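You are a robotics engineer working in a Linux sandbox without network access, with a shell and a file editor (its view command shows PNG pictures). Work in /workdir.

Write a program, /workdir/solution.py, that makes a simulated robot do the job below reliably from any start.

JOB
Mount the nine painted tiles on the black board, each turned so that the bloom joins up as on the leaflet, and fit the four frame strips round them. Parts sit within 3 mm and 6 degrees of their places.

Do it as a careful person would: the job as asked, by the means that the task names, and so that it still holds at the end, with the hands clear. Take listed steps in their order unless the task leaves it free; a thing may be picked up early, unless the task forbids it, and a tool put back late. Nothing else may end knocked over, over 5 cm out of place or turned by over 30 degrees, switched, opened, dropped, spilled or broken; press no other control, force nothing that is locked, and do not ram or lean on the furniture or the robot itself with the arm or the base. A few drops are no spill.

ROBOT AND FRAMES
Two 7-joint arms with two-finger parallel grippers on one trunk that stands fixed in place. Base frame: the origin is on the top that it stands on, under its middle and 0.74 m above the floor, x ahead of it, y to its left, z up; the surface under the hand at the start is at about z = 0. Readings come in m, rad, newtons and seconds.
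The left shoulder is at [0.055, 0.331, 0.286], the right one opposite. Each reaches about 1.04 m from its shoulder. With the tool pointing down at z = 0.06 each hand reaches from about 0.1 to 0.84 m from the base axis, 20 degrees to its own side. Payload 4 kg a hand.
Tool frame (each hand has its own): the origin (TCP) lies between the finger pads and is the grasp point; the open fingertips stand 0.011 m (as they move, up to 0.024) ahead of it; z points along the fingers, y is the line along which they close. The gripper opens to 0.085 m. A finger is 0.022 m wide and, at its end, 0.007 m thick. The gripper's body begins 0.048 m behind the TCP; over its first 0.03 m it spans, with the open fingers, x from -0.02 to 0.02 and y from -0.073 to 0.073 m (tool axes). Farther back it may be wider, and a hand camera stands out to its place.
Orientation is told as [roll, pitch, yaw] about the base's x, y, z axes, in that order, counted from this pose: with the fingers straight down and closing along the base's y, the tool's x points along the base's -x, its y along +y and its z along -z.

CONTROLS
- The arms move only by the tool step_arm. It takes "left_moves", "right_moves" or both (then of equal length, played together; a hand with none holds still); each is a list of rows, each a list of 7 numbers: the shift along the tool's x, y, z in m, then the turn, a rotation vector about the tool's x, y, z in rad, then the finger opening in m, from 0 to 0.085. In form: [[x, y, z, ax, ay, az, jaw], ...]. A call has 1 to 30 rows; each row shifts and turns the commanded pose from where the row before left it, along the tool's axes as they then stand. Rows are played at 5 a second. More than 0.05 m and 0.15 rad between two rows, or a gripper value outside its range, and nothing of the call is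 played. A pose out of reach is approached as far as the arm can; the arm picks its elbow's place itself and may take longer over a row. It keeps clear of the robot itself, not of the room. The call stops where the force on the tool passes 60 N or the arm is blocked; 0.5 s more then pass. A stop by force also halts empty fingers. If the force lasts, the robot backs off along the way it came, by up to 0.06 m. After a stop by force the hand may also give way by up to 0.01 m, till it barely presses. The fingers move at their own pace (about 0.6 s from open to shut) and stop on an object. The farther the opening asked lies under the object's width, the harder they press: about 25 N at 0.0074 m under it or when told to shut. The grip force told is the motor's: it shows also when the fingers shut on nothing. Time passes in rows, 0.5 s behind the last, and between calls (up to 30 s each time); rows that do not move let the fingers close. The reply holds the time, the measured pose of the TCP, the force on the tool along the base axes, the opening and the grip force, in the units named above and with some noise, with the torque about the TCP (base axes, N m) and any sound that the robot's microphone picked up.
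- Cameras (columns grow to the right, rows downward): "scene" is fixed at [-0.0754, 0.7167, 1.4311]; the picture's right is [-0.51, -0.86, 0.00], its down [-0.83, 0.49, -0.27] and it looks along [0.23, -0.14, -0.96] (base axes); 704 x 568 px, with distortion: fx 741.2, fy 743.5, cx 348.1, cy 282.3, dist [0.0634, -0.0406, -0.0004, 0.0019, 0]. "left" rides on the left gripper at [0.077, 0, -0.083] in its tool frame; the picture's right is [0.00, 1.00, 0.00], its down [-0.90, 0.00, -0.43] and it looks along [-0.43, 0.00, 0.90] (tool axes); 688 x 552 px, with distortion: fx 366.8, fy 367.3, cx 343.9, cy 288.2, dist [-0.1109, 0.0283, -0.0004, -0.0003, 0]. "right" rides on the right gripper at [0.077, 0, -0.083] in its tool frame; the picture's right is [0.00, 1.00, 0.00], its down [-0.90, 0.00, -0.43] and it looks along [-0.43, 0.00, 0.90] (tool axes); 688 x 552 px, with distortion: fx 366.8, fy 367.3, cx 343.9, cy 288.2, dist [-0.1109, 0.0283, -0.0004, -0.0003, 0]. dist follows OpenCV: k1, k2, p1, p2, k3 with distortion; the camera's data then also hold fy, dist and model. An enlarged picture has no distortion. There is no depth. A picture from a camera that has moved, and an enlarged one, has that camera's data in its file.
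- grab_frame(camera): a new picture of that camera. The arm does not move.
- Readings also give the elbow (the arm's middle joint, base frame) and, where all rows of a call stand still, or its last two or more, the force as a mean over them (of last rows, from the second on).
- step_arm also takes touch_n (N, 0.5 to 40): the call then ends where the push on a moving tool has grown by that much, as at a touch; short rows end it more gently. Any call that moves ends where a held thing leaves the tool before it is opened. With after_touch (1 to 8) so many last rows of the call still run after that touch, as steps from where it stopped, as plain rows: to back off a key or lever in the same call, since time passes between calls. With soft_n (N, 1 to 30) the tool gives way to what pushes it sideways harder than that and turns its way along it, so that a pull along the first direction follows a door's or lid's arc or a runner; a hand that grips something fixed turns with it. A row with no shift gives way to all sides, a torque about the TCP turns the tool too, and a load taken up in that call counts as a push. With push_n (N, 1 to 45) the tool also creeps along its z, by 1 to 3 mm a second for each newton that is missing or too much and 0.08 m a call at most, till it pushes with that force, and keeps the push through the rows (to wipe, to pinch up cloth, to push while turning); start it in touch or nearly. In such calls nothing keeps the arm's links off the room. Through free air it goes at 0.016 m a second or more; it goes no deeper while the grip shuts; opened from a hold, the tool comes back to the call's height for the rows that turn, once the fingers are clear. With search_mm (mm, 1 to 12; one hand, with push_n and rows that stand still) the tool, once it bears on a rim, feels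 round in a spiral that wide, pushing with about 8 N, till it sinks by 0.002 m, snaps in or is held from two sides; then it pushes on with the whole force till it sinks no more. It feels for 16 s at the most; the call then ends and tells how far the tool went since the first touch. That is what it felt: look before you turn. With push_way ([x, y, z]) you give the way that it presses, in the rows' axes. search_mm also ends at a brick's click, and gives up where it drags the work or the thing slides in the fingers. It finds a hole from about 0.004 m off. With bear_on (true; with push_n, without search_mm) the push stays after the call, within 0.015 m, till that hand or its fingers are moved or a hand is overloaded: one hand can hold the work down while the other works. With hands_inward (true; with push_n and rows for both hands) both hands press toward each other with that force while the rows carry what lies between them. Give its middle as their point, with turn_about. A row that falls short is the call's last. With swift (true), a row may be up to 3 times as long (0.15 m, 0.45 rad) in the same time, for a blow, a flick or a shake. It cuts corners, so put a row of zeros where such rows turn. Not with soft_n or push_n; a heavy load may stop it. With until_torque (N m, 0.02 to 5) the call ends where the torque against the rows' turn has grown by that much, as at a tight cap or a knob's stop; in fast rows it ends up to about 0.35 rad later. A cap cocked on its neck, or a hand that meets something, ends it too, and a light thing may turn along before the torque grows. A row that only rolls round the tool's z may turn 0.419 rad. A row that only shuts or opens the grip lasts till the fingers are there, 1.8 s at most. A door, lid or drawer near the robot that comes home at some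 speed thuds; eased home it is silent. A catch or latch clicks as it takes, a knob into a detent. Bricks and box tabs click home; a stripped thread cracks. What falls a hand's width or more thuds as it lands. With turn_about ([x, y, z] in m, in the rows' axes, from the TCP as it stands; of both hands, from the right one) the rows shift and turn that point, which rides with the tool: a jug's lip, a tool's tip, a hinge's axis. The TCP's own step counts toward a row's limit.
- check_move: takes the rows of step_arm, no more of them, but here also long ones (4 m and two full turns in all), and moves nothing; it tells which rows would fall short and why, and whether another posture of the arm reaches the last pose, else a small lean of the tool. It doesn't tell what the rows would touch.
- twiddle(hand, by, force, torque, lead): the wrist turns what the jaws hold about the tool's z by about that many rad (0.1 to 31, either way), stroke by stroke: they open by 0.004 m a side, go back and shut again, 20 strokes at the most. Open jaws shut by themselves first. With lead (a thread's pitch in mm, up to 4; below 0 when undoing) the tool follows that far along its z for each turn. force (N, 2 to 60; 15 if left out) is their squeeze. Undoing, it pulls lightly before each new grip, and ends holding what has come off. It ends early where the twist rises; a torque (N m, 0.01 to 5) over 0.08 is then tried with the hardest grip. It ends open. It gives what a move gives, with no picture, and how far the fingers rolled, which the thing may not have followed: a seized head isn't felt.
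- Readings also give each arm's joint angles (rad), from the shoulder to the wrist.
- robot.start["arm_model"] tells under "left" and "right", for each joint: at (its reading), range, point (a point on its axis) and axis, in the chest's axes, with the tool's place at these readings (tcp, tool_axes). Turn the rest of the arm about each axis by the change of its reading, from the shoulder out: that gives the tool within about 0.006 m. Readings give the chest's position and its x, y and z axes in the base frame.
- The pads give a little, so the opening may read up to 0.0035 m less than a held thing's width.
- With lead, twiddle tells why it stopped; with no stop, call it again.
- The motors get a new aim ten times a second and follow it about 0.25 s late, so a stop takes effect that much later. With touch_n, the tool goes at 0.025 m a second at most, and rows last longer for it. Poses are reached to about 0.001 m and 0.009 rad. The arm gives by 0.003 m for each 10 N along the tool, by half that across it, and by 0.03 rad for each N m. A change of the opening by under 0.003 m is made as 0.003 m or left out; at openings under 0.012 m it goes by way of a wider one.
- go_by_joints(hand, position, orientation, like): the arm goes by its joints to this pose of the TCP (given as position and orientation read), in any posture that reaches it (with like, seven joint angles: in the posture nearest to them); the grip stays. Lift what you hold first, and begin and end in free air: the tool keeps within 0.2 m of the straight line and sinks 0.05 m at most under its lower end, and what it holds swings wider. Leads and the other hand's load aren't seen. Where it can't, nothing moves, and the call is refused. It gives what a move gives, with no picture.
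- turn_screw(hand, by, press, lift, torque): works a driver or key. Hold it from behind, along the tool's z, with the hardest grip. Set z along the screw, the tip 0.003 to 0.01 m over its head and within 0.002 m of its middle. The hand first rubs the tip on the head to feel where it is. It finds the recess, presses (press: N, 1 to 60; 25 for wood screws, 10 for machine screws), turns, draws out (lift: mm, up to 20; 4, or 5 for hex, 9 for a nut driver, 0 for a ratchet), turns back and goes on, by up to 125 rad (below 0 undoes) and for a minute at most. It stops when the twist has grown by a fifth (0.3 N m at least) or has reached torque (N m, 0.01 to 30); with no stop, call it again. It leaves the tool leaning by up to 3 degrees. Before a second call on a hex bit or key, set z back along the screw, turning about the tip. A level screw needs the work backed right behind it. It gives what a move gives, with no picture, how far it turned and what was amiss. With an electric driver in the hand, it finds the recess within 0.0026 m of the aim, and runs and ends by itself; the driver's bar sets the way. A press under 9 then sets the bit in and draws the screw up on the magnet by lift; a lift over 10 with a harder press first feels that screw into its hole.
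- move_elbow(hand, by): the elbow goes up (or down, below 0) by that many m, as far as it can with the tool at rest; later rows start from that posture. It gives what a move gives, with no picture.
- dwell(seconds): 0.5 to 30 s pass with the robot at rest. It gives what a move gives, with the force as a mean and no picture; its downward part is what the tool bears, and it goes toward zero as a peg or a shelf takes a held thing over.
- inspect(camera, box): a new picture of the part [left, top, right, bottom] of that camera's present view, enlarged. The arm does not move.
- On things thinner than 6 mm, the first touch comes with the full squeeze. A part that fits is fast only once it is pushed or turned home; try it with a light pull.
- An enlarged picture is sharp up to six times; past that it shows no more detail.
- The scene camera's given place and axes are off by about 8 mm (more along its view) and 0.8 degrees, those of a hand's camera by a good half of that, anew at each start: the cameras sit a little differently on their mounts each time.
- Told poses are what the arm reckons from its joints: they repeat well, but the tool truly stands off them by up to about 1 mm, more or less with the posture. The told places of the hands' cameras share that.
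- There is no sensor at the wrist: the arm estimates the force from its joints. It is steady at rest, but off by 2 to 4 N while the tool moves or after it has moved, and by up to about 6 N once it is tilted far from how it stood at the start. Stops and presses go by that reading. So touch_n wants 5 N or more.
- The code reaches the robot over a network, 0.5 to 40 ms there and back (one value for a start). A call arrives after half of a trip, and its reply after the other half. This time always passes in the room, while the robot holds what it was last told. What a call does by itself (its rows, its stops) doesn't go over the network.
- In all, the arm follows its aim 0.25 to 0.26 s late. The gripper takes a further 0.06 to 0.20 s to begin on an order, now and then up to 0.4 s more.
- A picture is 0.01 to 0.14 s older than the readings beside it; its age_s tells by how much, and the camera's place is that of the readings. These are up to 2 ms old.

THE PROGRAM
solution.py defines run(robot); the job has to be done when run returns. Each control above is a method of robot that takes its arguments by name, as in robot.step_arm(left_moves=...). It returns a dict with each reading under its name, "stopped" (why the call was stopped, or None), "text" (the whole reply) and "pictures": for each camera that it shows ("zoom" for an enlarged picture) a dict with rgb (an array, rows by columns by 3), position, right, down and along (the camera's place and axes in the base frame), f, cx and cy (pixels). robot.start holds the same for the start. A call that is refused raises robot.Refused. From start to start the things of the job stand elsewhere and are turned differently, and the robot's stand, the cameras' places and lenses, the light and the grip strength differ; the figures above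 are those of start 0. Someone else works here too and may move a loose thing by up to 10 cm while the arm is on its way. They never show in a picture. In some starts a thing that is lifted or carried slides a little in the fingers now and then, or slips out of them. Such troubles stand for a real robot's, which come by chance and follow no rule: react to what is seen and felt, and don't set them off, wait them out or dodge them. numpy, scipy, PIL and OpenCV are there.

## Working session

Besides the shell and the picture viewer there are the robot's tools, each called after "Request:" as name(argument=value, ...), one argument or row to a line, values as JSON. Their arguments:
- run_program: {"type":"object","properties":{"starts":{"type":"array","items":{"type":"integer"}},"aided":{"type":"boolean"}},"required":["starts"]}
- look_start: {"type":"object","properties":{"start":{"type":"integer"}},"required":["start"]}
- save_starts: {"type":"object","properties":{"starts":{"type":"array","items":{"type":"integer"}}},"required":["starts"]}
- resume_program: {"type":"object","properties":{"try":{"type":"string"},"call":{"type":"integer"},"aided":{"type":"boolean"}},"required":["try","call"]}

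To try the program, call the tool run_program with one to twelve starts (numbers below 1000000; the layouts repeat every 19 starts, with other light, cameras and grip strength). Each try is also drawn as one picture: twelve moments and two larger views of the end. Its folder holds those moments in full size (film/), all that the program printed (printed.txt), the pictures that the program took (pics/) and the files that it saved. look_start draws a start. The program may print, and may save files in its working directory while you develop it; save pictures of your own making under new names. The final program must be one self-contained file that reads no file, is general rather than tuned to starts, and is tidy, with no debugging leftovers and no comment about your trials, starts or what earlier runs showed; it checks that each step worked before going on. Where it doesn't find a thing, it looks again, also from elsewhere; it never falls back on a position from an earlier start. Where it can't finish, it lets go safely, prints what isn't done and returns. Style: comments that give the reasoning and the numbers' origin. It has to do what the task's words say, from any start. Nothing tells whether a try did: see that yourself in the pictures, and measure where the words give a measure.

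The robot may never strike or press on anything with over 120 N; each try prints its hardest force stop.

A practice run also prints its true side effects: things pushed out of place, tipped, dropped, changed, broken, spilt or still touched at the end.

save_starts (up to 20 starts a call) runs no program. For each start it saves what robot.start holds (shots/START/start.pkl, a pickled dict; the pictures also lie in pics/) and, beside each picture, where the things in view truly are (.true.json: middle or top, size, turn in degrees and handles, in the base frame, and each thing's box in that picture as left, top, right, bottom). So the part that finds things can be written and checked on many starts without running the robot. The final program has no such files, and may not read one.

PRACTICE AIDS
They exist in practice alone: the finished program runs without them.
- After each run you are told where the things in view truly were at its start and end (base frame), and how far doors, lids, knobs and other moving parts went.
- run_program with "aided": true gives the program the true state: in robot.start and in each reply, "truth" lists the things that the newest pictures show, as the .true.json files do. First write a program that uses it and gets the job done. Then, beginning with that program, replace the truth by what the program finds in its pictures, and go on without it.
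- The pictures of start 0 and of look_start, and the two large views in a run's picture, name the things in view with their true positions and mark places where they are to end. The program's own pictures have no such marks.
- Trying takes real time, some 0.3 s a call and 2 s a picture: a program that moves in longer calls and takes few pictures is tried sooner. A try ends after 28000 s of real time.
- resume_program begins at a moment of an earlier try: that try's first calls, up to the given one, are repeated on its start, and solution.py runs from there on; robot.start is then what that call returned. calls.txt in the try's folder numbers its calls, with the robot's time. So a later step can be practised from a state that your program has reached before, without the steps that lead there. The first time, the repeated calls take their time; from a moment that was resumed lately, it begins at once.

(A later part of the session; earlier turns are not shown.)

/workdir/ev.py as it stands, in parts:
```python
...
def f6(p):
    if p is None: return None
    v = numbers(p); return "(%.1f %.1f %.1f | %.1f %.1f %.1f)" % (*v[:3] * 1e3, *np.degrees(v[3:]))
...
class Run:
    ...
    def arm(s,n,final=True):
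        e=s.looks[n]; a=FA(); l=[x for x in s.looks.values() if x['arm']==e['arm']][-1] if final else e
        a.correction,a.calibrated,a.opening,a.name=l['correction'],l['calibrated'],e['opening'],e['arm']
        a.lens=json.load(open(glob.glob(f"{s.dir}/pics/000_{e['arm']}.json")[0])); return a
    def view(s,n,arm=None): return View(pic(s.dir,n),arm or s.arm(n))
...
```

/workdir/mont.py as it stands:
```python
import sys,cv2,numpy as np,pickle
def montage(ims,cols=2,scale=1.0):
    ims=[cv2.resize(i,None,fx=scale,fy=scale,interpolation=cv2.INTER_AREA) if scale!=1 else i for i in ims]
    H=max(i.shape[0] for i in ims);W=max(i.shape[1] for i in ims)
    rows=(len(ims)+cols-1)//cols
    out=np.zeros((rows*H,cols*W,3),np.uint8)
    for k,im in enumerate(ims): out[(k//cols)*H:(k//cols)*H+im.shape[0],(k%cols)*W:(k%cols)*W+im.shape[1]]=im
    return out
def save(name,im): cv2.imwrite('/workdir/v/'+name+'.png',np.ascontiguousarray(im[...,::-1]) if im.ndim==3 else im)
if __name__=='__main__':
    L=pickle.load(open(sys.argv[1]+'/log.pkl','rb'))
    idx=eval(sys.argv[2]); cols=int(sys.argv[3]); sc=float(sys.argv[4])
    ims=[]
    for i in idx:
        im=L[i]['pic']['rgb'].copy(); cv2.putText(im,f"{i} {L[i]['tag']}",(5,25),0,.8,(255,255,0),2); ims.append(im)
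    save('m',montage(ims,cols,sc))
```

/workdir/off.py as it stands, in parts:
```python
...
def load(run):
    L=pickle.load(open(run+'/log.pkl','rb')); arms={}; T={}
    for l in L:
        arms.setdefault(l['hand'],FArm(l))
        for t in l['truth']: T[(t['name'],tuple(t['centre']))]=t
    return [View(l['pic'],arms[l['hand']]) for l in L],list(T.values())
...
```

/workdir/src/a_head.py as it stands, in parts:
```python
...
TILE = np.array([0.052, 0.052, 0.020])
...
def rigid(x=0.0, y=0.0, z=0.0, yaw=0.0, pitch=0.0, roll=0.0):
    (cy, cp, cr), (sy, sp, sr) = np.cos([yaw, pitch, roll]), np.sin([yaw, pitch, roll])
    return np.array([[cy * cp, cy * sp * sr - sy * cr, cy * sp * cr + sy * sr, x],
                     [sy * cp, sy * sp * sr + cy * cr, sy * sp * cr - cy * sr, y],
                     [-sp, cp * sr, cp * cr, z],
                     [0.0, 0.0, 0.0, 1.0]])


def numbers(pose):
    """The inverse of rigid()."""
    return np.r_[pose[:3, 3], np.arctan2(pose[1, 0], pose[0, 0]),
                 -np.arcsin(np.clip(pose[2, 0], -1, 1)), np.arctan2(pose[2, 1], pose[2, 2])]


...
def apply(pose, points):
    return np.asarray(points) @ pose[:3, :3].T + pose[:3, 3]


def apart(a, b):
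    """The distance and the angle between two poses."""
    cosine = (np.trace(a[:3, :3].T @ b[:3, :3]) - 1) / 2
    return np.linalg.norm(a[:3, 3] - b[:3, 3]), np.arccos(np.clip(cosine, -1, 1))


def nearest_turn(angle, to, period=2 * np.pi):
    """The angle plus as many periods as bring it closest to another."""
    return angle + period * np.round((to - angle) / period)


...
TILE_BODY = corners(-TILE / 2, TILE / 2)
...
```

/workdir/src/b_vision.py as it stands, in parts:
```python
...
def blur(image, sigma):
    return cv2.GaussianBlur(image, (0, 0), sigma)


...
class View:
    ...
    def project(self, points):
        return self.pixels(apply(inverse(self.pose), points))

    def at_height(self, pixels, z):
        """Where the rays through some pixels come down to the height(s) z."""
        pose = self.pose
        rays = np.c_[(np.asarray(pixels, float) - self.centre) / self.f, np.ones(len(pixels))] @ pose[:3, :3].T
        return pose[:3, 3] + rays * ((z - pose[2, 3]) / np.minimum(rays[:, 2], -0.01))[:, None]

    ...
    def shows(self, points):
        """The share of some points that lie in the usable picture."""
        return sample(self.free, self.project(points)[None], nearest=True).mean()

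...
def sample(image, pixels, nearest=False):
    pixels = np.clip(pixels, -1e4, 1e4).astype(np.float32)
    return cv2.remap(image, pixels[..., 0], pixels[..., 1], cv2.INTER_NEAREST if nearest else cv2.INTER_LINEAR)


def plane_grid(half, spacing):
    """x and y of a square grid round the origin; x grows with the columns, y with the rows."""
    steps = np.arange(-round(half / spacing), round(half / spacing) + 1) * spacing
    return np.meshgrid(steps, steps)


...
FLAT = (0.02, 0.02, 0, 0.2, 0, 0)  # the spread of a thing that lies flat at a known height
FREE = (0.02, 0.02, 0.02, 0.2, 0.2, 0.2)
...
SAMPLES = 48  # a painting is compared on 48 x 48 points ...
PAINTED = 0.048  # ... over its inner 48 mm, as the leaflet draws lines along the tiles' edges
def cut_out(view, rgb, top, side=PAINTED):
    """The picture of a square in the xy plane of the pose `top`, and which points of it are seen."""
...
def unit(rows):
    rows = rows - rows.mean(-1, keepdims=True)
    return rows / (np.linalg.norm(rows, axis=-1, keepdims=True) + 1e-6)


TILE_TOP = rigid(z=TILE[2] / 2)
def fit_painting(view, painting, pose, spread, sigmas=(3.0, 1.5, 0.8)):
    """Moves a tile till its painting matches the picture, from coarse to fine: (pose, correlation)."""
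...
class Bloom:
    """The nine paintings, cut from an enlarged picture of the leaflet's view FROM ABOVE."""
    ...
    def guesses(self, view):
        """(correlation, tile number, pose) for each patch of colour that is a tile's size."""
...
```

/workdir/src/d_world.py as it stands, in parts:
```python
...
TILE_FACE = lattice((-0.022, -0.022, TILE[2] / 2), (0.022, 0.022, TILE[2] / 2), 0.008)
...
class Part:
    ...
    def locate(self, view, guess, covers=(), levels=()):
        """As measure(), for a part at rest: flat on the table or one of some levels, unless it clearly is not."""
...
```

```bash
cd /workdir; head -c 2500 runs/016_start190/dev.txt; echo; python3 - <<'E'
from ev import *
r=Run('016_start190')
for p,e in r.looks.items(): print(p,e['arm'][0],np.round(e['at'],2),np.round(e['joints'],2))
import pickle
s=pickle.load(open('shots/0/start.pkl','rb'))
for h in ('left','right'):
    m=s['arm_model'][h]
    for k in m: print(h,k,np.round(np.array(m[k]),3).tolist())
E
```

```text
[49 p14 37s] survey 14 board (386.5 432.8 0.0 | -91.2 0.0 0.0) panel (599.4 373.8 60.0 | -88.1 -0.0 60.0) disc (351.6 -89.5 2.3 | 0.0 -0.0 0.0)
[70 p20 49s] calib left True (-0.1 2.7 -9.9 | -0.2 -0.1 -0.0) board (390.0 431.5 -0.2 | -91.0 -0.0 0.0) true(390 431 18 | -91 t0) [1226, 1102, 828]/[1302, 1230, 912]
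[80 p22 57s] calib right False (0.0 0.0 0.0 | 0.0 -0.0 0.0) board (390.0 431.5 -0.2 | -91.0 -0.0 0.0) true(390 431 18 | -91 t0) [1226, 1102, 828]/[1302, 1230, 912]
[88 p24 65s] leaflet (599.0 373.1 62.9 | -87.7 -0.1 60.0) [92]/[92]
[88 p24 102s] found green (107.6 519.4 10.0 | 129.9 -0.0 0.0) true(107 520 10 | 130 t0)
[88 p24 102s] found yellow None 
[88 p24 102s] found orange (384.0 718.9 10.0 | 35.2 -0.0 0.0) true(384 718 10 | 35 t0)
[88 p24 102s] found teal (380.5 615.2 10.0 | 55.9 -0.0 0.0) true(381 615 10 | 56 t0)
[88 p24 102s] found white (94.9 770.4 10.0 | 27.6 -0.0 0.0) true(95 770 10 | 28 t0)
[88 p24 102s] found red (190.1 411.8 10.0 | 37.4 -0.0 0.0) true(190 411 10 | 38 t0)
[88 p24 102s] found blue (261.3 903.4 10.0 | 148.8 -0.0 0.0) true(260 903 10 | 149 t0)
[88 p24 102s] found purple (292.0 803.4 10.0 | -44.5 -0.0 0.0) true(292 803 10 | -45 t0)
[88 p24 102s] found pink (104.8 656.6 10.0 | 48.6 -0.0 0.0) true(104 656 10 | 49 t0)
[88 p24 102s] found strip1 (380.2 154.1 11.0 | -4.0 -0.0 0.0) true(380 154 11 | -4 t0)
[88 p24 102s] found strip2 (368.5 214.5 11.0 | -174.3 -0.0 0.0) true(368 214 11 | -175 t0)
[88 p24 102s] found strip3 (392.2 265.2 11.0 | 2.9 -0.0 0.0) true(392 265 11 | 3 t0)
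[88 p24 102s] found strip4 (289.3 72.1 11.0 | -6.3 -0.0 0.0) true(289 72 11 | -6 t0)
[89 p24 108s] PLAN green True left (5.1 0.0 20.5 | 0.0 14.3 0.0) 0.070 0 (457.2 496.4 22.8 | -91.0 -0.0 0.0) lift [0. 0.]
[92 p25 111s]   track green True (107.4 519.2 10.0 | 129.8 -0.0 0.0) true(107 520 10 | 130 t0) m0.98
[97 p25 113s]   lower 0.4 -0.3 -0.3|1 -3 -2 > 0.3 0.7 0.2|1 -3 -2 
[100 p26 116s]   inhand (108.1 519.1 57.3 | 129.8 0.1 -0.2) true(107 520 57 | 130 t0) g (5.5 0.0 20.7 | 0.0 14.2 -0.0) m0.97
[102 p27 120s]   inhand (457.1 495.9 56.6 | -91.1 0.2 0.3) true(457 494 56 | -91 t0) g (5.5 0.0 20.7 | 0.0 14.2 -0.0) m0.95
[102 p27 120s]   board True (390.1 431.7 -0.2 | -91.0 -0.0 0.0) true(390 431 18 | -91 t0) [94, 78, 66]/[104, 131, 123]
[108 p27 123s]   lower 0.4 -0.2 0.1|-2 3 4 > -0.1 0.1 0.3|0 6 5 
[109 p28 124s]   inhand (457.6 496.8 24.2 | -91.1 0.3 0.4) true(457 495 24 | -91 t1) g (5.5 0.0 20.7 | 0.0 14.2 -0.0) m0.95
[113 p29 126s]   board True (390.2 431.7 
1 r [ 0.34 -0.57  0.33  5.24  0.35 -0.  ] [-0.55  0.4   0.35  1.35 -0.19  1.76  2.99]
2 r [ 0.4  -0.61  0.33  5.23 -0.1  -0.  ] [-0.41  0.25  0.35  1.51 -0.05  1.3   2.85]
3 r [ 0.43 -0.3   0.33  6.02  0.35 -0.  ] [ 0.02  0.4   0.01  1.35 -0.09  1.74  2.88]
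4 r [ 0.5  -0.29  0.33  6.02 -0.1   0.  ] [ 0.11  0.25 -0.    1.5   0.04  1.3   2.76]
5 r [ 0.32 -0.07  0.33  6.72  0.35 -0.  ] [ 0.53  0.41 -0.27  1.34 -0.01  1.73  2.78]
6 r [ 0.37 -0.02  0.33  6.72 -0.1   0.  ] [ 0.59  0.26 -0.29  1.49  0.12  1.31  2.69]
7 l [ 0.09  0.7   0.33  1.83  0.35 -0.  ] [-1.93  0.46 -0.59  1.33  0.09  1.74  2.66]
8 l [ 0.1   0.77  0.33  1.83 -0.1   0.  ] [-1.89  0.3  -0.58  1.48  0.22  1.32  2.6 ]
9 l [ 0.34  0.57  0.33  1.05  0.35 -0.  ] [-1.28  0.52 -0.84  1.33  0.18  1.74  2.54]
10 l [ 0.4   0.61  0.33  1.05 -0.1  -0.  ] [-1.27  0.35 -0.85  1.48  0.32  1.35  2.5 ]
11 l [0.43 0.3  0.33 0.27 0.35 0.  ] [-0.57  0.58 -1.03  1.32  0.27  1.77  2.44]
12 l [ 0.5   0.29  0.33  0.26 -0.1   0.  ] [-0.59  0.42 -1.05  1.48  0.43  1.38  2.4 ]
13 l [ 0.3   0.05  0.33 -0.53  0.35  0.  ] [ 0.18  0.63 -1.16  1.33  0.33  1.79  2.37]
14 l [ 0.34 -0.01  0.33 -0.53 -0.1  -0.  ] [ 0.13  0.48 -1.19  1.48  0.51  1.42  2.34]
15 l [ 0.42  0.47  0.21  0.71  0.3  -0.  ] [-0.96  0.65 -0.89  1.56  0.33  1.42  2.46]
16 l [ 0.37  0.48  0.21  1.81  0.3  -0.  ] [-1.23  0.38 -0.72  1.87 -0.04  1.07  1.89]
17 l [ 0.4   0.43  0.22  2.9  -0.    0.  ] [-0.69  0.25 -0.48  1.91  0.13  1.02  0.39]
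18 l [ 0.39  0.44  0.22  4.    0.   -0.  ] [-0.54  0.22 -0.26  1.92  0.07  1.01 -0.61]
19 l [0.4  0.39 0.21 5.09 0.3  0.  ] [-0.06  0.3  -0.17  1.88  0.35  1.13 -2.23]
20 l [ 0.44  0.43  0.21  6.19  0.3  -0.  ] [-0.15  0.49  0.06  1.57  0.06  1.37 -2.85]
21 r [0.4  0.33 0.19 4.85 0.55 0.  ] [ 0.97  0.88  0.06  1.   -0.54  0.92  1.03]
22 r [ 0.31  0.37  0.2   3.75  0.55 -0.  ] [ 1.71  0.97  0.84  1.03 -0.41  0.89 -0.51]
23 l [ 0.52  0.37  0.25  6.31 -0.35  0.  ] [ 0.18  0.19  0.34  1.91 -0.16  0.7  -2.92]
25 l [ 0.1   0.52  0.1   2.26  0.25 -0.  ] [-1.93  0.33 -0.41  2.42 -0.06  0.6   2.46]
26 l [ 0.1   0.52  0.08  2.27  0.25 -0.  ] [-1.91  0.41 -0.4   2.44 -0.02  0.5   2.42]
27 l [0.46 0.49 0.08 4.7  0.25 0.  ] [ 0.49  0.82  1.09  2.   -0.78  0.71 -0.55]
28 l [0.46 0.49 0.04 4.7  0.25 0.  ] [ 0.45  0.88  1.02  2.02 -0.87  0.64 -0.49]
29 l [0.46 0.49 0.11 4.7  0.24 0.  ] [ 0.53  0.77  1.18  1.97 -0.7   0.8  -0.59]
30 l [0.38 0.72 0.1  3.76 0.   0.  ] [-0.45  0.77  0.72  1.61 -0.58  0.98  0.74]
31 l [0.38 0.72 0.08 3.76 0.   0.  ] [-0.46  0.8   0.7   1.64 -0.61  0.93  0.77]
32 l [ 0.46  0.36  0.08  1.56  0.   -0.  ] [-0.01  0.55  0.12  2.   -0.12  0.6   1.79]
33 l [ 0.46  0.37  0.04  1.56  0.   -0.  ] [-0.02  0.62  0.1   2.02 -0.12  0.5   1.8 ]
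34 l [ 0.46  0.37  0.11  1.56  0.   -0.  ] [ 0.01  0.47  0.14  1.96 -0.1   0.71  1.78]
35 l [ 0.38  0.62  0.1   2.54  0.   -0.  ] [-0.44  0.57  0.42  1.88 -0.33  0.76  1.65]
36 l [ 0.38  0.62  0.08  2.55  0.   -0.  ] [-0.47  0.61  0.38  1.9  -0.35  0.69  1.65]
37 l [0.39 0.5  0.08 6.26 0.   0.  ] [ 0.35  0.91  1.33  2.11 -1.06  1.08 -1.58]
38 l [0.39 0.5  0.04 6.26 0.   0.  ] [ 0.31  0.96  1.25  2.13 -1.15  1.03 -1.53]
39 l [0.39 0.5  0.11 6.27 0.   0.  ] [ 0.4   0.85  1.41  2.07 -0.95  1.14 -1.66]
40 l [ 0.1   0.77  0.1   6.77  0.   -0.  ] [-0.76  0.92  1.28  1.85 -0.97  1.17 -1.24]
41 l [ 0.1   0.77  0.08  6.77  0.   -0.  ] [-0.77  0.96  1.25  1.87 -1.02  1.14 -1.21]
42 l [ 0.39  0.43  0.08  4.7  -0.    0.  ] [ 0.34  0.61  0.91  2.18 -0.78  0.71 -0.44]
43 l [ 0.39  0.43  0.04  4.7  -0.    0.  ] [ 0.28  0.69  0.83  2.21 -0.92  0.64 -0.33]
44 l [ 0.39  0.43  0.11  4.7  -0.    0.  ] [ 0.43  0.55  1.02  2.15 -0.67  0.81 -0.54]
45 l [ 0.2   0.42  0.1   0.65  0.5  -0.  ] [-0.97  0.51 -0.47  2.26  0.18  0.93  2.83]
46 l [ 0.2   0.42  0.08  0.65  0.5  -0.  ] [-0.96  0.58 -0.46  2.28  0.23  0.85  2.79]
47 l [0.39 0.36 0.08 4.7  0.5  0.  ] [-0.3   0.84 -0.99  2.15 -1.97 -1.28  0.13]
48 l [0.39 0.36 0.05 4.7  0.5  0.  ] [-0.26  0.91 -0.92  2.17 -1.9  -1.24  0.05]
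49 l [0.39 0.35 0.12 4.7  0.5  0.  ] [-0.34  0.74 -1.04  2.12 -2.07 -1.31  0.23]
50 l [0.26 0.9  0.1  4.17 0.   0.  ] [-1.69  1.27 -1.38  1.12 -1.92 -1.53  2.72]
51 l [0.26 0.9  0.08 4.17 0.   0.  ] [-1.7   1.3  -1.35  1.15 -1.92 -1.48  2.7 ]
52 l [0.32 0.5  0.08 6.26 0.   0.  ] [-1.33  0.75 -1.11  2.23 -2.14 -0.82 -0.44]
53 l [0.33 0.5  0.04 6.26 0.   0.  ] [-1.25  0.8  -1.    2.26 -2.02 -0.74 -0.55]
54 l [0.33 0.5  0.11 6.27 0.   0.  ] [-1.4   0.68 -1.22  2.19 -2.28 -0.9  -0.34]
55 l [0.29 0.8  0.1  5.51 0.   0.  ] [-1.7   1.12 -1.27  1.48 -2.06 -1.34  1.12]
56 l [0.29 0.8  0.08 5.51 0.   0.  ] [-1.7   1.15 -1.24  1.51 -2.03 -1.3   1.1 ]
57 l [0.32 0.43 0.08 4.7  0.   0.  ] [-1.24  0.96 -1.42  2.33 -1.95 -1.07  0.65]
58 l [0.32 0.43 0.05 4.69 0.   0.  ] [-1.19  1.01 -1.33  2.35 -1.84 -1.02  0.58]
59 l [0.32 0.43 0.12 4.7  0.   0.  ] [-1.31  0.89 -1.54  2.28 -2.1  -1.14  0.75]
60 l [0.1  0.66 0.1  7.14 0.   0.  ] [-2.2   0.68 -1.1   2.16 -2.28 -0.84 -0.31]
61 l [0.1  0.66 0.08 7.14 0.   0.  ] [-2.15  0.73 -1.04  2.18 -2.2  -0.79 -0.38]
62 l [0.32 0.37 0.08 4.7  0.01 0.  ] [-1.02  0.92 -1.41  2.38 -1.96 -1.02  0.39]
63 l [0.32 0.37 0.05 4.7  0.01 0.  ] [-0.96  0.97 -1.31  2.41 -1.84 -0.97  0.3 ]
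64 l [0.32 0.37 0.12 4.7  0.01 0.  ] [-1.1   0.85 -1.54  2.33 -2.13 -1.09  0.51]
left at [-1.408, 0.405, 0.238, 1.406, -0.097, 1.343, -1.492]
left range [[-3.054, 3.054], [-2.199, 2.199], [-3.054, 3.054], [0.035, 2.531], [-3.054, 3.054], [-2.042, 2.042], [-3.054, 3.054]]
left point [[0.06, 0.33, -0.128], [0.055, 0.331, 0.0], [0.062, 0.414, 0.193], [0.082, 0.496, 0.386], [0.072, 0.699, 0.338], [0.064, 0.802, 0.314], [0.065, 0.801, 0.147]]
left axis [[0.0, 0.0, -1.0], [-0.987, 0.162, 0.0], [0.064, 0.389, 0.919], [-0.994, -0.056, 0.093], [-0.076, 0.971, -0.227], [-0.997, -0.078, -0.002], [0.002, -0.001, -1.0]]Traceback (most recent call last):
    return bound(*args, **kwds)
numpy._core._exceptions._UFuncOutputCastingError: Cannot cast ufunc 'multiply' output from dtype('float64') to dtype('bool') with casting rule 'same_kind'

During handling of the above exception, another exception occurred:

Traceback (most recent call last):
  File "<stdin>", line 8, in <module>
numpy._core._exceptions._UFuncOutputCastingError: Cannot cast ufunc 'multiply' output from dtype('float64') to dtype('bool') with casting rule 'same_kind'
```

```bash
cd /workdir; grep -E "PLAN|check:|TROUBLE" runs/016_start199/dev.txt | cut -c1-190 | head -50; python3 - <<'E'
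from ev import *
r=Run('016_start199')
for p,e in list(r.looks.items())[::5]: print(p,e['arm'][0],np.round(e['at'],2),np.round(e['joints'],2))
E
```

```text
[103 p28 147s] PLAN green True left (0.0 0.0 19.8 | 0.0 -0.0 0.0) 0.070 0 (303.8 222.0 22.3 | -83.0 -0.0 0.0) lift [0. 0.]
[128 p33 166s] PLAN yellow True left (0.0 0.0 19.8 | 0.0 -0.0 0.0) 0.070 0 (311.8 155.8 22.3 | -82.9 -0.0 0.0) lift [0. 0.]
[152 p38 185s] PLAN orange True left (0.0 0.0 19.8 | 0.0 -0.0 0.0) 0.070 0 (320.0 90.1 22.3 | -82.9 -0.0 0.0) lift [0. 0.]
[179 p43 205s] PLAN teal True left (0.0 5.1 20.5 | 90.0 14.3 0.0) 0.070 0 (237.8 212.9 22.3 | -83.0 -0.0 0.0) lift [0. 0.]
[204 p48 228s] PLAN white True left (5.1 0.0 20.5 | 0.0 14.3 0.0) 0.070 0 (245.9 148.0 22.3 | -82.9 -0.0 0.0) lift [0. 0.]
[229 p53 250s] PLAN red True left (0.0 0.0 19.8 | 0.0 -0.0 0.0) 0.070 0 (254.1 82.3 22.3 | -82.9 -0.0 0.0) lift [0. 0.]
[257 p58 272s] PLAN blue True left (0.0 10.0 19.9 | 90.0 28.6 0.0) 0.070 0 (172.2 204.7 22.3 | -83.0 -0.0 0.0) lift [0. 0.]
[290 p63 298s] PLAN blue True right (0.0 0.0 19.8 | 90.0 -0.0 0.0) 0.064 0 (171.7 205.4 22.3 | -82.9 -0.0 0.0) lift [0. 0.]
[294 p64 303s] PLAN blue True right (0.0 12.0 19.8 | -90.0 -0.0 0.0) 0.064 0 (171.7 205.4 22.3 | -82.9 -0.0 0.0) lift [0. 0.]
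[324 p69 326s]   check: left hand would fall short: row 4, 5, 6, 7, 8, 9, 10, 11, 12 (row 4: joint 7 at its end (1 is at the shoulder); short by 0.008 m a
[325 p69 326s] PLAN purple True left (5.1 -0.0 20.5 | 180.0 -14.3 0.0) 0.070 0 (180.4 140.5 22.3 | -83.0 -0.0 0.0) lift [0. 0.]
[349 p74 350s]   check: left hand would fall short: row 5, 6, 7, 8, 9, 10, 11, 12, 13, 14, 15, 16 (row 5: joint 6, 7 at its end (1 is at the shoulder); sh
[350 p74 351s] PLAN pink True left (0.0 13.4 22.5 | 90.0 40.1 0.0) 0.070 0 (188.2 74.0 22.3 | -82.9 -0.0 0.0) lift [0. 0.]
[375 p79 372s]   check: left hand would fall short: row 9, 10 (row 9: the arm would meet the robot's body; short by 0.004 m and 0.157 rad; another posture
[376 p79 372s] PLAN strip1 True left (0.0 0.0 24.5 | 180.0 -0.0 0.0) 0.036 3 (258.9 35.8 23.3 | -172.9 -0.0 0.0) lift [0. 0.]
[401 p84 393s]   check: left hand would fall short: row 5, 6, 7, 8, 9, 10, 11 (row 5: joint 6, 7 at its end (1 is at the shoulder); short by 0.05 m and 0.
[402 p84 393s] PLAN strip2 True left (0.0 0.0 24.5 | 180.0 -0.0 0.0) 0.036 0 (357.5 161.3 23.3 | -82.9 -0.0 0.0) lift [0. 0.]
[414 p87 403s] TROUBLE in carry_out the board is not where it was
[433 p90 417s]   check: left hand would fall short: row 11, 12 (row 11: joint 6, 7 at its end (1 is at the shoulder); short by 0.07 m and 1.1 rad; another
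[434 p90 417s]   check: left hand would fall short: row 4, 5, 6, 7, 8 (row 4: joint 7 at its end (1 is at the shoulder); short by 0.006 m and 0.017 rad; a
[435 p90 419s]   check: left hand would fall short: row 11, 12 (row 11: joint 6, 7 at its end (1 is at the shoulder); short by 0.074 m and 1.204 rad; anot
[436 p90 420s]   check: left hand would fall short: row 11, 12 (row 11: joint 6, 7 at its end (1 is at the shoulder); short by 0.067 m and 0.995 rad; anot
[437 p90 421s] PLAN strip3 True left (-20.0 0.0 24.5 | 180.0 -0.0 0.0) 0.036 0 (358.1 161.4 23.3 | -82.9 -0.0 0.0) lift [0. 0.]
[446 p91 426s] TROUBLE in settle the left arm did not arrive: it fell short
[460 p93 439s]   check: left hand would fall short: row 2, 3, 4, 5, 6, 7 (row 2: the arm would meet the robot's body; short by 0.272 m and 0.279 rad; anot
[461 p93 439s]   check: left hand would fall short: row 2, 3, 4, 5, 6, 7, 8, 9 (row 2: the arm would meet the robot's body; short by 0.272 m and 0.279 rad
[462 p93 440s] PLAN strip4 True left (-76.1 0.0 25.1 | 0.0 -14.3 0.0) 0.026 2 (134.0 133.7 23.3 | 97.1 -0.0 0.0) lift [0. 0.]
[486 p98 463s]   check: left hand would fall short: row 4, 5, 6, 7, 8, 9, 10 (row 4: joint 6, 7 at its end (1 is at the shoulder); short by 0.102 m and 0.
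[487 p98 463s]   check: left hand would fall short: row 4, 5, 6, 7, 8, 9, 10 (row 4: joint 6, 7 at its end (1 is at the shoulder); short by 0.107 m and 0.
[488 p98 464s]   check: left hand would fall short: row 4, 5, 6, 7, 8, 9, 10 (row 4: joint 6, 7 at its end (1 is at the shoulder); short by 0.098 m and 0.
[489 p98 465s]   check: left hand would fall short: row 4, 5, 6, 7, 8, 9, 10 (row 4: joint 6, 7 at its end (1 is at the shoulder); short by 0.112 m and 1.
[490 p98 465s]   check: left hand would fall short: row 4, 5, 6, 7, 8, 9, 10 (row 4: joint 6, 7 at its end (1 is at the shoulder); short by 0.094 m and 0.
[493 p98 469s] PLAN strip2 True right (0.0 0.0 24.5 | 0.0 -0.0 0.0) 0.036 0 (357.4 162.0 23.3 | -82.9 -0.0 0.0) lift [0. 0.]
[517 p103 486s] PLAN strip3 True right (0.0 0.0 24.5 | 0.0 -0.0 0.0) 0.036 1 (232.5 260.4 23.3 | 6.9 -0.0 0.0) lift [0. 0.]
[540 p108 507s] PLAN strip3 True None
[540 p108 512s] PLAN strip3 False None
[588 p122 550s] PLAN strip3 True None
[588 p122 555s] PLAN strip3 False None
[637 p136 598s] PLAN strip3 True None
[637 p136 602s] PLAN strip3 False None
[684 p150 656s] PLAN strip3 True None
[684 p150 665s] PLAN strip3 False None
1 r [ 0.34 -0.57  0.33  5.24  0.35 -0.  ] [-0.55  0.4   0.36  1.36 -0.19  1.76  2.99]
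6 r [ 0.37 -0.02  0.33  6.72 -0.1   0.  ] [ 0.58  0.26 -0.3   1.5   0.12  1.3   2.69]
11 l [0.43 0.3  0.33 0.26 0.35 0.  ] [-0.42  0.48 -0.7   1.33  0.13  1.74  2.6 ]
16 l [0.29 0.18 0.21 0.72 0.3  0.  ] [-0.32  0.22 -0.74  2.06 -0.14  1.06  2.09]
21 r [ 0.28  0.18  0.21  7.08  0.3  -0.  ] [ 1.04  0.92 -0.22  0.76  0.06  1.75  2.74]
26 r [0.24 0.2  0.21 1.6  0.3  0.  ] [ 1.59  1.01  1.    0.8  -0.61  1.84 -2.46]
32 l [ 0.3   0.22  0.04  4.84  0.04 -0.  ] [ 1.11  0.63  0.91  2.43 -1.    0.54 -1.06]
37 l [ 0.31  0.16  0.04  4.83  0.   -0.  ] [ 1.27  0.69  0.94  2.33 -1.03  0.64 -1.22]
42 l [0.32 0.09 0.04 4.84 0.01 0.  ] [ 1.43  0.78  1.01  2.18 -1.    0.77 -1.44]
47 l [ 0.24  0.21  0.04  0.13  0.25 -0.  ] [-0.21  0.7  -0.82  2.38  0.68  0.56  1.85]
52 l [0.25 0.14 0.05 4.84 0.26 0.  ] [ 1.66  0.81  1.08  2.26 -0.75  0.8  -1.74]
57 l [0.25 0.08 0.05 4.83 0.01 0.  ] [ 1.51  0.64  0.83  2.29 -0.91  0.59 -1.66]
62 l [ 0.18  0.21  0.04  0.13  0.5  -0.  ] [ 0.32  0.63 -0.06  2.38  2.78 -0.61 -0.16]
67 r [ 0.18  0.21  0.08  3.27 -0.    0.  ] [ 1.66  0.86  0.56  1.44 -0.5   1.   -0.84]
72 l [ 0.18  0.14  0.08  1.69 -0.25  0.  ] [ 1.75  0.55  0.86  2.33  2.7  -0.71 -2.23]
77 l [ 0.2   0.08  0.08  0.13  0.7  -0.  ] [ 0.63  0.72  0.07  1.99  2.6  -1.08 -0.28]
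82 l [ 0.26  0.01  0.09  0.13  0.   -0.  ] [ 1.75  0.74  1.14  2.05  2.27 -0.95 -0.26]
87 l [ 0.39  0.17  0.09  1.69 -0.01 -0.  ] [ 1.33  0.94  1.44  2.1   2.09 -1.16 -1.08]
92 l [ 0.33 -0.16  0.22  2.81  0.2   0.  ] [ 1.78  1.29  1.97  1.42  1.79 -1.79 -3.06]
97 l [ 0.14  0.06  0.05  1.69 -0.25  0.  ] [ 1.96  0.76  0.96  2.16  2.46 -0.88 -2.23]
102 r [ 0.36  0.16  0.05  4.83 -0.01  0.  ] [ 1.09  0.89  0.11  1.34 -0.09  0.93  0.72]
107 r [ 0.23  0.26  0.05  6.4  -0.01  0.  ] [ 1.16  0.98 -0.28  1.15  0.28  1.03  1.8 ]
112 r [ 0.48 -0.44  0.33  5.67 -0.1   0.  ] [-0.42  0.25 -0.22  1.5   0.09  1.31  2.71]
117 l [0.24 0.65 0.33 1.4  0.35 0.  ] [-0.51  0.52  1.03  1.37  2.74 -1.83  0.12]
122 l [ 0.44  0.11  0.33 -0.17 -0.09  0.  ] [ 1.    0.27  0.6   1.52  3.02 -1.31 -0.22]
127 r [ 0.24 -0.01  0.33  6.98  0.35  0.  ] [ 0.55  0.48 -0.69  1.33  0.12  1.74  2.62]
132 l [ 0.46  0.52  0.33  0.78 -0.1   0.  ] [ 0.28  0.32  0.97  1.53  2.89 -1.33 -0.09]
137 r [ 0.3  -0.61  0.33  5.06  0.35  0.  ] [-0.9   0.39  0.09  1.35 -0.12  1.74  2.9 ]
142 r [ 0.42 -0.08  0.33  6.54 -0.1   0.01] [ 0.24  0.29 -0.53  1.49  0.19  1.31  2.61]
147 l [ 0.43  0.36  0.33  0.43  0.34 -0.  ] [ 0.4   0.48  0.94  1.38  2.78 -1.81  0.08]
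```

```bash
cd /workdir; tail -12 runs/016_start190/dev.txt | cut -c1-200; tail -3 runs/016_start190/calls.txt | cut -c1-200; grep -n "p92 " runs/016_start199/dev.txt | head -3 | cut -c1-100
cat > solution.py <<'E'
import numpy as np
def run(robot):
    def show(t,r): print(t, r.get('time_s'), np.round(r['left_position'],3), np.round(r['left_orientation'],2), np.round(r['left_joint angles'],2), np.round(r['left_elbow'],2), r.get('stopped'))
    r=robot.start; show('start',r)
    r=robot.move_elbow(hand='left',by=0.3); show('elbow',r); print(r['text'][:300])
    r=robot.step_arm(left_moves=[[0,0,-0.035,0,0,0,0.085]]*6); show('up',r)
    for pos,ori,like in ((r['left_position'],r['left_orientation'],[0,0.2,0,1.7,0,1.2,-1.5]),([0.31,0.69,0.33],[0,0,1.31],[-0.96,0.25,0,1.5,0,1.3,2.8])):
        try:
            r=robot.go_by_joints(hand='left',position=list(pos),orientation=list(ori),like=like); show('joints',r); print(r['text'][:300])
        except robot.Refused as e: print('refused',e)
E
```

```text
[273 p62 250s]   inhand (322.9 366.9 56.4 | -90.9 0.2 0.2) true(323 366 56 | -91 t0) g (-0.1 0.0 19.8 | 0.0 0.1 0.0) m0.98
[273 p62 250s]   board True (390.0 431.9 -0.2 | -91.1 -0.0 0.0) true(390 431 18 | -91 t0) [50, 37, 30]/[52, 46, 31]
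[279 p62 253s]   lower -0.1 0.1 -0.0|3 4 2 > -0.2 -0.7 0.2|3 4 2 
[280 p63 254s]   inhand (322.7 366.3 27.8 | -90.9 0.2 0.2) true(323 366 28 | -91 t0) g (-0.1 0.0 19.8 | 0.0 0.1 0.0) m0.98
[284 p64 256s]   board True (390.0 431.5 -0.2 | -91.0 -0.0 0.0) true(390 431 18 | -91 t0) [124, 29, 91]/[128, 42, 93]
[284 p64 256s]   track pink True (323.1 367.5 23.0 | -91.0 -0.0 0.0) true(323 367 23 | -91 t0) m0.98
[284 p64 256s]   SEAT pink True ['(-0.8 0.3 0.2 | 0.0 -0.0 0.0)']
[285 p64 257s]   check: left hand would fall short: row 3, 4 (row 3: joint 6, 7 at its end (1 is at the shoulder); short by 0.018 m and 0.157 rad; another
[286 p64 257s]   check: left hand would fall short: row 3, 4 (row 3: joint 6, 7 at its end (1 is at the shoulder); short by 0.018 m and 0.157 rad; another
[287 p64 258s]   check: left hand would fall short: row 3, 4 (row 3: joint 6, 7 at its end (1 is at the shoulder); short by 0.018 m and 0.157 rad; another
[290 p64 259s]   check: left hand would fall short: row 3, 4 (row 3: joint 6, 7 at its end (1 is at the shoulder); short by 0.018 m and 0.157 rad; another
[290 p64 259s] END {'t_check_move': 12, 't_step_arm': 139, 't_grab_frame': 46, 't_inspect': 0}
288 400.5 s check_move
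289 401.8 s step_arm
290 401.9 s check_move
189:[456 p92 431s] found strip3 (357.2 -172.3 11.0 | -18.4 -0.0 0.0) true(357 -171 11 | -19 t0)
```

Request:
resume_program(
  try="016_start190",
  call=283,
)

```text
start 190: the program ran to its end; ended at 418 s after 4 calls; force stops 0; side effects: none; picture: runs/017_start190/film.png
truly, at the start (base frame, m): black mounting board middle [0.39, 0.431, 0.018], turned -91.0 degrees; blue bloom tile middle [0.26, 0.903, 0.01], turned 149.0 degrees; purple bloom tile middle [0.292, 0.803, 0.01], turned -45.0 degrees; pink bloom tile middle [0.104, 0.656, 0.01], turned 49.0 degrees; teal bloom tile middle [0.381, 0.615, 0.01], turned 56.0 degrees; white bloom tile middle [0.095, 0.77, 0.01], turned 28.0 degrees; red bloom tile middle [0.19, 0.411, 0.01], turned 38.0 degrees; green bloom tile middle [0.107, 0.52, 0.01], turned 130.0 degrees; yellow bloom tile middle [0.552, 0.828, 0.01], turned -95.0 degrees; orange bloom tile middle [0.384, 0.718, 0.01], turned 35.0 degrees; oak frame strip middle [0.392, 0.265, 0.011], turned 3.0 degrees; oak frame strip middle [0.368, 0.214, 0.011], turned -175.0 degrees; oak frame strip middle [0.38, 0.154, 0.011], turned -4.0 degrees; oak frame strip middle [0.289, 0.072, 0.011], turned -6.0 degrees; painted clock face middle [0.358, -0.085, 0.048], turned -90.0 degrees; face rest middle [0.358, -0.085, 0.023], turned -90.0 degrees
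truly, at the end (base frame, m): black mounting board middle [0.39, 0.431, 0.018], turned -91.0 degrees; blue bloom tile middle [0.325, 0.498, 0.023], turned -91.0 degrees; purple bloom tile middle [0.324, 0.432, 0.023], turned -91.0 degrees; pink bloom tile middle [0.323, 0.367, 0.023], turned -91.0 degrees; teal bloom tile middle [0.391, 0.497, 0.023], turned -91.0 degrees; white bloom tile middle [0.39, 0.432, 0.023], turned -91.0 degrees; red bloom tile middle [0.389, 0.365, 0.023], turned -91.0 degrees; green bloom tile middle [0.457, 0.495, 0.023], turned -91.0 degrees; yellow bloom tile middle [0.552, 0.828, 0.01], turned -95.0 degrees; orange bloom tile middle [0.455, 0.364, 0.023], turned -91.0 degrees; oak frame strip middle [0.392, 0.265, 0.011], turned 3.0 degrees; oak frame strip middle [0.368, 0.214, 0.011], turned -175.0 degrees; oak frame strip middle [0.38, 0.154, 0.011], turned -4.0 degrees; oak frame strip middle [0.289, 0.072, 0.011], turned -6.0 degrees; pin holder middle [0.403, -0.533, 0.013], turned -90.0 degrees
start 399.9 [0.322 0.367 0.117] [ 0.    0.   -1.59] [-1.1   0.85 -1.54  2.33 -2.13 -1.09  0.51] [0.19 0.61 0.57] None
elbow 402.3 [0.322 0.367 0.118] [ 0.    0.   -1.59] [-0.76  0.33 -0.76  2.33 -2.72 -0.6   1.26] [0.15 0.43 0.68] None
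time_s: 402.3
left_position: [0.3225, 0.3667, 0.1176]
left_orientation: [0.002, 0.005, -1.586]
left_contact_force: [0.9, -0.2, 0.4]
left_torque: [0.16, -0.03, 0.18]
left_opening: 0.0853
left_grip_force: 0.0
left_joint angles: [-0.756, 0.333, -0.761, 2.332, -2.721, -0.602, 1.257]
left_elbow: [0.1529,
up 404.9 [0.322 0.366 0.328] [ 0.01  0.   -1.58] [-1.92  0.24 -2.    1.87 -2.92 -1.37  1.45] [0.02 0.41 0.7 ] None
refused it found no way there; nothing moved
joints 418.0 [0.31 0.69 0.33] [ 0.   -0.    1.32] [-0.98  0.31 -0.03  1.41  0.01  1.42  2.78] [0.13 0.44 0.69] None
time_s: 418.0
left_position: [0.3098, 0.6902, 0.3302]
left_orientation: [0.003, -0.004, 1.315]
left_contact_force: [-0.3, -0.4, 2.3]
left_torque: [0.11, -0.12, 0.19]
left_opening: 0.0853
left_grip_force: 0.2
left_joint angles: [-0.983, 0.307, -0.026, 1.414, 0.012, 1.417, 2.784]
left_elbow: [0.1259,
```

```bash
cd /workdir; python3 - <<'E'
from ev import *
r=Run('016_start190')
class B: pass
b=Bloom.__new__(Bloom)
b.paintings=r.paintings
x, y = plane_grid(PAINTED / 2, b.SPACING); b.disc = np.hypot(x, y) < PAINTED / 2
turned = np.exp(-1j * b.YAWS)[:, None] * (x + 1j * y)[b.disc]
pixels = (np.stack([turned.real, turned.imag], -1) / PAINTED * SAMPLES + (SAMPLES - 1) / 2).clip(0, SAMPLES - 1)
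b.discs = np.array([unit(sample(blur(p, 1.5), pixels).reshape(len(b.YAWS), -1)) for p in b.paintings])
T=rigid(.552,.828,.01,np.radians(-95)); ims=[]
part=Part('y',TILE,TILE_BODY,[],r.paintings[1])
for p in (7,8,9,10,11,12):
    v=r.view(p); print(p,v.shows(apply(T,TILE_FACE)),np.round(v.project(T[None,:3,3])),[(round(float(s),2),int(n),f6(q)) for s,n,q in b.guesses(v) if apart(q,T)[0]<.04])
    if v.shows(apply(T,TILE_FACE))>.9:
        q,pose=part.locate(v,T); print('  from truth',q,f6(pose), fit_painting(v,part.painting,T,FLAT)[1])
    if p in (9,10): ims.append(v.rgb)
save('m',np.hstack(ims))
E
```

```text
7 0.0 [[-13. 333.]] []
8 0.0 [[-72. 138.]] []
9 0.9387755102040817 [[343. 584.]] []
  from truth 0.0 (537.0 808.7 37.4 | -93.3 1.1 -2.7) 0.07622892
10 1.0 [[365. 390.]] [(0.97, 1, '(553.9 828.3 10.0 | -100.0 -0.0 0.0)'), (0.87, 1, '(553.9 835.8 10.0 | -60.0 -0.0 0.0)'), (0.73, 1, '(545.9 811.3 10.0 | 0.0 -0.0 0.0)'), (0.69, 1, '(543.4 811.3 10.0 | 40.0 -0.0 0.0)')]
  from truth 0.0 (565.4 849.0 -16.4 | -93.9 0.9 -2.4) 0.6755811
11 0.0 [[765. 535.]] []
12 0.30612244897959184 [[761. 348.]] [(0.64, 1, '(551.1 796.0 10.0 | 80.0 -0.0 0.0)'), (0.58, 1, '(561.1 803.5 10.0 | 120.0 -0.0 0.0)')]
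```

View /workdir/v/m.png

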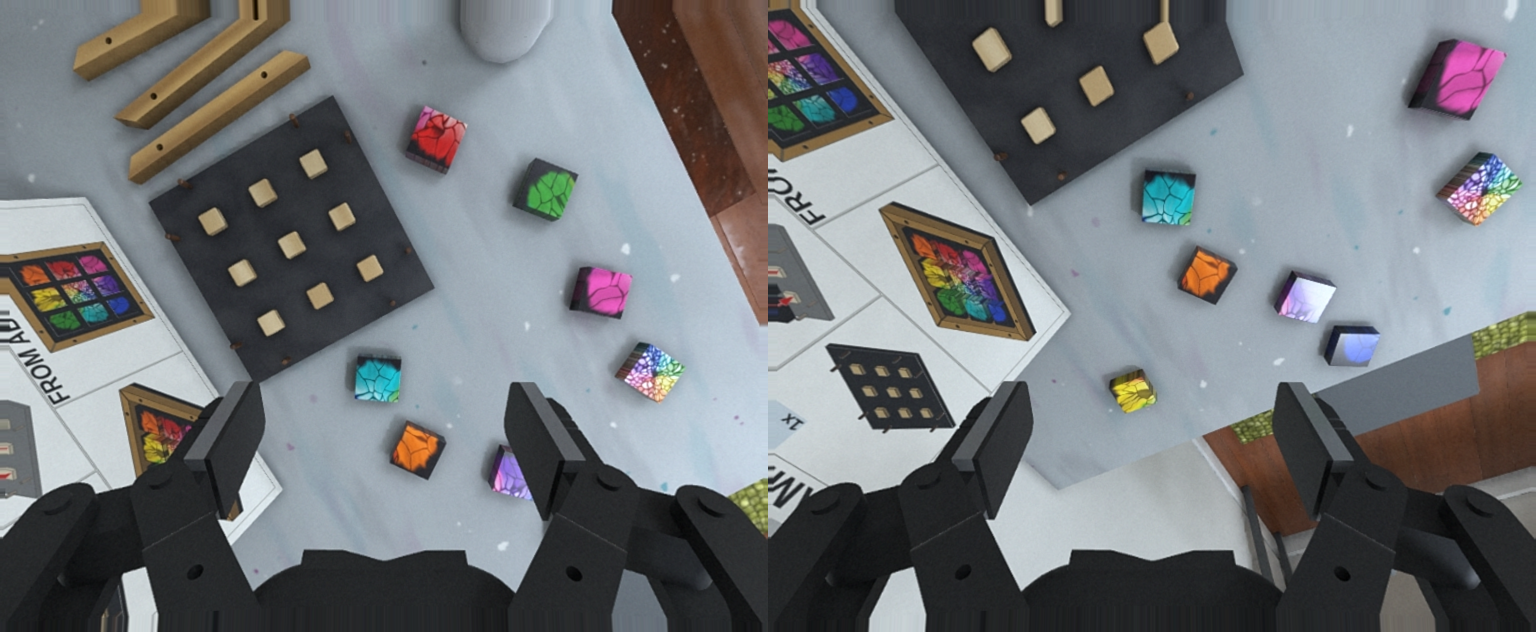

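```bash
cd /workdir; cat > t11.py <<'E'
from ev import *
COL = "green yellow orange teal white red blue purple pink".split()
def bloom_of(r):
    b=Bloom.__new__(Bloom); b.paintings=r.paintings
    x, y = plane_grid(PAINTED / 2, b.SPACING); b.disc = np.hypot(x, y) < PAINTED / 2
    turned = np.exp(-1j * b.YAWS)[:, None] * (x + 1j * y)[b.disc]
    pixels = (np.stack([turned.real, turned.imag], -1) / PAINTED * SAMPLES + (SAMPLES - 1) / 2).clip(0, SAMPLES - 1)
    b.discs = np.array([unit(sample(blur(p, 1.5), pixels).reshape(len(b.YAWS), -1)) for p in b.paintings]); return b
def truth(e,name):
    t=[t for t in e['truth'] or [] if name in t['name']]
    return t and t[0]
if __name__=='__main__':
  out=[]
  for key in sys.argv[1:]:
    r=Run(key); b=bloom_of(r)
    for p in range(1,15):
        v=r.view(p); e=r.looks[p]
        if not v.arm.calibrated: continue
        for s,n,g in b.guesses(v):
            if s<0.4 or v.shows(apply(g,TILE_FACE))<.9: continue
            pose,m=fit_painting(v,b.paintings[n],g,FLAT); t=truth(e,COL[n]+' bloom')
            near=bool(t) and np.linalg.norm(pose[:3,3]-t['centre'])<.01
            ok=near and abs(nearest_turn(numbers(pose)[3]-np.radians(t['yaw']),0))<.15
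            out.append((np.linalg.norm(v.pose[:3,3]-pose[:3,3]),m,s,ok+near,n,int(ok)+int(near)))
  out=np.array(out,float)
  for lo,hi in ((0,.42),(.42,.48),(.48,.54),(.54,.62),(.62,2)):
    o=out[(out[:,0]>lo)&(out[:,0]<=hi)]
    print(lo,hi)
    for k,name in ((2,'true'),(1,'wrong turn'),(0,'false')):
        m=np.sort(o[o[:,5]==k,1]); print('  ',name,len(m),np.round(m[:8] if k==2 else m[::-1][:6],2))
E
time python3 t11.py 016_start190 016_start193 016_start199 016_start202
```

```text
0 0.42
   true 23 [0.65 0.76 0.83 0.84 0.86 0.86 0.88 0.88]
   wrong turn 9 [0.39 0.26 0.25 0.23 0.19 0.15]
   false 132 [0.3  0.3  0.25 0.25 0.23 0.23]
0.42 0.48
   true 79 [0.54 0.74 0.75 0.76 0.79 0.79 0.82 0.83]
   wrong turn 24 [0.64 0.38 0.37 0.35 0.35 0.32]
   false 441 [0.37 0.35 0.34 0.34 0.34 0.33]
0.48 0.54
   true 63 [0.57 0.59 0.68 0.72 0.75 0.75 0.84 0.85]
   wrong turn 12 [0.67 0.51 0.4  0.39 0.36 0.34]
   false 320 [0.4  0.37 0.35 0.34 0.34 0.33]
0.54 0.62
   true 26 [0.7  0.73 0.74 0.76 0.77 0.8  0.8  0.81]
   wrong turn 11 [0.54 0.45 0.41 0.4  0.39 0.36]
   false 355 [0.42 0.41 0.4  0.39 0.37 0.36]
0.62 2
   true 8 [0.69 0.7  0.74 0.78 0.79 0.79 0.82 0.82]
   wrong turn 0 []
   false 128 [0.34 0.32 0.31 0.31 0.3  0.3 ]
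real	1m15.650s
user	1m25.351s
sys	0m0.755s
```

```bash
cd /workdir; cat > t12.py <<'E'
from t11 import *
import re
rows=[]
for key in sys.argv[1:]:
    r=Run(key); own={}
    for line in open(r.dir+'/dev.txt'):
        m=re.match(r'\[\d+ p(\d+) \d+s\]\s+track (\w+) True \(([^)]*)\) true\(([^)]*)\)',line)
        if not m or m[2] not in COL: continue
        p=int(m[1]); n=COL.index(m[2]); v=r.view(p); t=truth(r.looks[p],m[2]+' bloom')
        if not t or t['tilt']>1: continue
        T=rigid(*t['centre'],np.radians(t['yaw'])); d=np.linalg.norm(v.pose[:3,3]-T[:3,3])
        if v.shows(apply(T,TILE_FACE))<.9: continue
        for mode,pt in (('leaf',r.paintings[n]),('own',own.get(n))):
            if pt is None: continue
            F,mf=fit_painting(v,pt,T,FREE); L,ml=fit_painting(v,pt,T,FLAT)
            z=T[2,3]-0.0095; x,y,_=v.at_height(v.project(T[None,:3,3]),z)[0]
            W,mw=fit_painting(v,pt,rigid(x,y,z,numbers(T)[3]),FLAT)
            rows.append((mode,n,d,mf,ml,mw,(F[2,3]-T[2,3])*1e3,np.degrees(np.arccos(F[2,2]))))
            if mode=='leaf' and n not in own and ml>.9 and d<.23: fresh=cut_out(v,v.rgb.astype(np.float32),L@TILE_TOP)
            else: fresh=None if mode=='leaf' else fresh
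            if mode=='leaf' and fresh is not None: own[n]=fresh; break
for mode in ('leaf','own'):
  for lo,hi in ((0,.24),(.24,1)):
    a=np.array([r[1:] for r in rows if r[0]==mode and lo<r[2]<=hi]); q=lambda x:np.round(np.percentile(x,[0,5,50,95,100]),3)
    print(mode,lo,len(a),'\n flat',q(a[:,3]),'\n gain',q(a[:,2]-a[:,3]),'\n gain wrong level',q(a[:,2]-a[:,4]),'\n ratio',q((1-a[:,3])/(1-a[:,2])),'wrong',q((1-a[:,4])/(1-a[:,2])),'\n dz',q(a[:,5]),'tilt',q(a[:,6]))
E
time python3 t12.py 016_start190 016_start193 016_start199 016_start202
```

```text
leaf 0 93 
 flat [0.8   0.845 0.962 0.985 0.991] 
 gain [-0.004 -0.002  0.003  0.014  0.016] 
 gain wrong level [0.085 0.1   0.152 0.199 0.222] 
 ratio [0.922 0.96  1.075 1.669 1.982] wrong [ 1.422  1.74   5.602 15.46  21.025] 
 dz [-2.275 -0.663  1.432  3.28   5.168] tilt [0.029 0.291 1.538 4.29  7.147]
leaf 0.24 111 
 flat [0.824 0.871 0.943 0.966 0.976] 
 gain [-0.007 -0.001  0.003  0.013  0.017] 
 gain wrong level [0.033 0.038 0.056 0.08  0.09 ] 
 ratio [0.961 0.986 1.041 1.348 1.611] wrong [1.181 1.328 2.043 3.921 4.553] 
 dz [-3.247 -0.105  2.294  4.552  6.106] tilt [0.163 0.367 2.214 4.743 9.048]
own 0 45 
 flat [0.957 0.973 0.99  0.996 0.997] 
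 gain [-0.003 -0.001  0.     0.002  0.006] 
 gain wrong level [0.07  0.081 0.118 0.159 0.16 ] 
 ratio [0.692 0.953 1.013 1.176 1.477] wrong [ 4.178  5.974 12.85  36.827 45.055] 
 dz [-2.904 -1.79  -0.207  0.954  1.814] tilt [0.096 0.179 0.744 1.854 4.042]
own 0.24 109 
 flat [0.902 0.936 0.964 0.981 0.986] 
 gain [-0.005 -0.001  0.     0.003  0.005] 
 gain wrong level [0.015 0.019 0.031 0.049 0.067] 
 ratio [0.87  0.982 1.011 1.074 1.15 ] wrong [1.249 1.379 1.888 2.863 3.91 ] 
 dz [-4.798 -3.723 -0.65   1.895  2.664] tilt [0.109 0.259 1.239 2.774 5.986]
real	1m1.055s
user	1m2.396s
sys	0m0.358s
```

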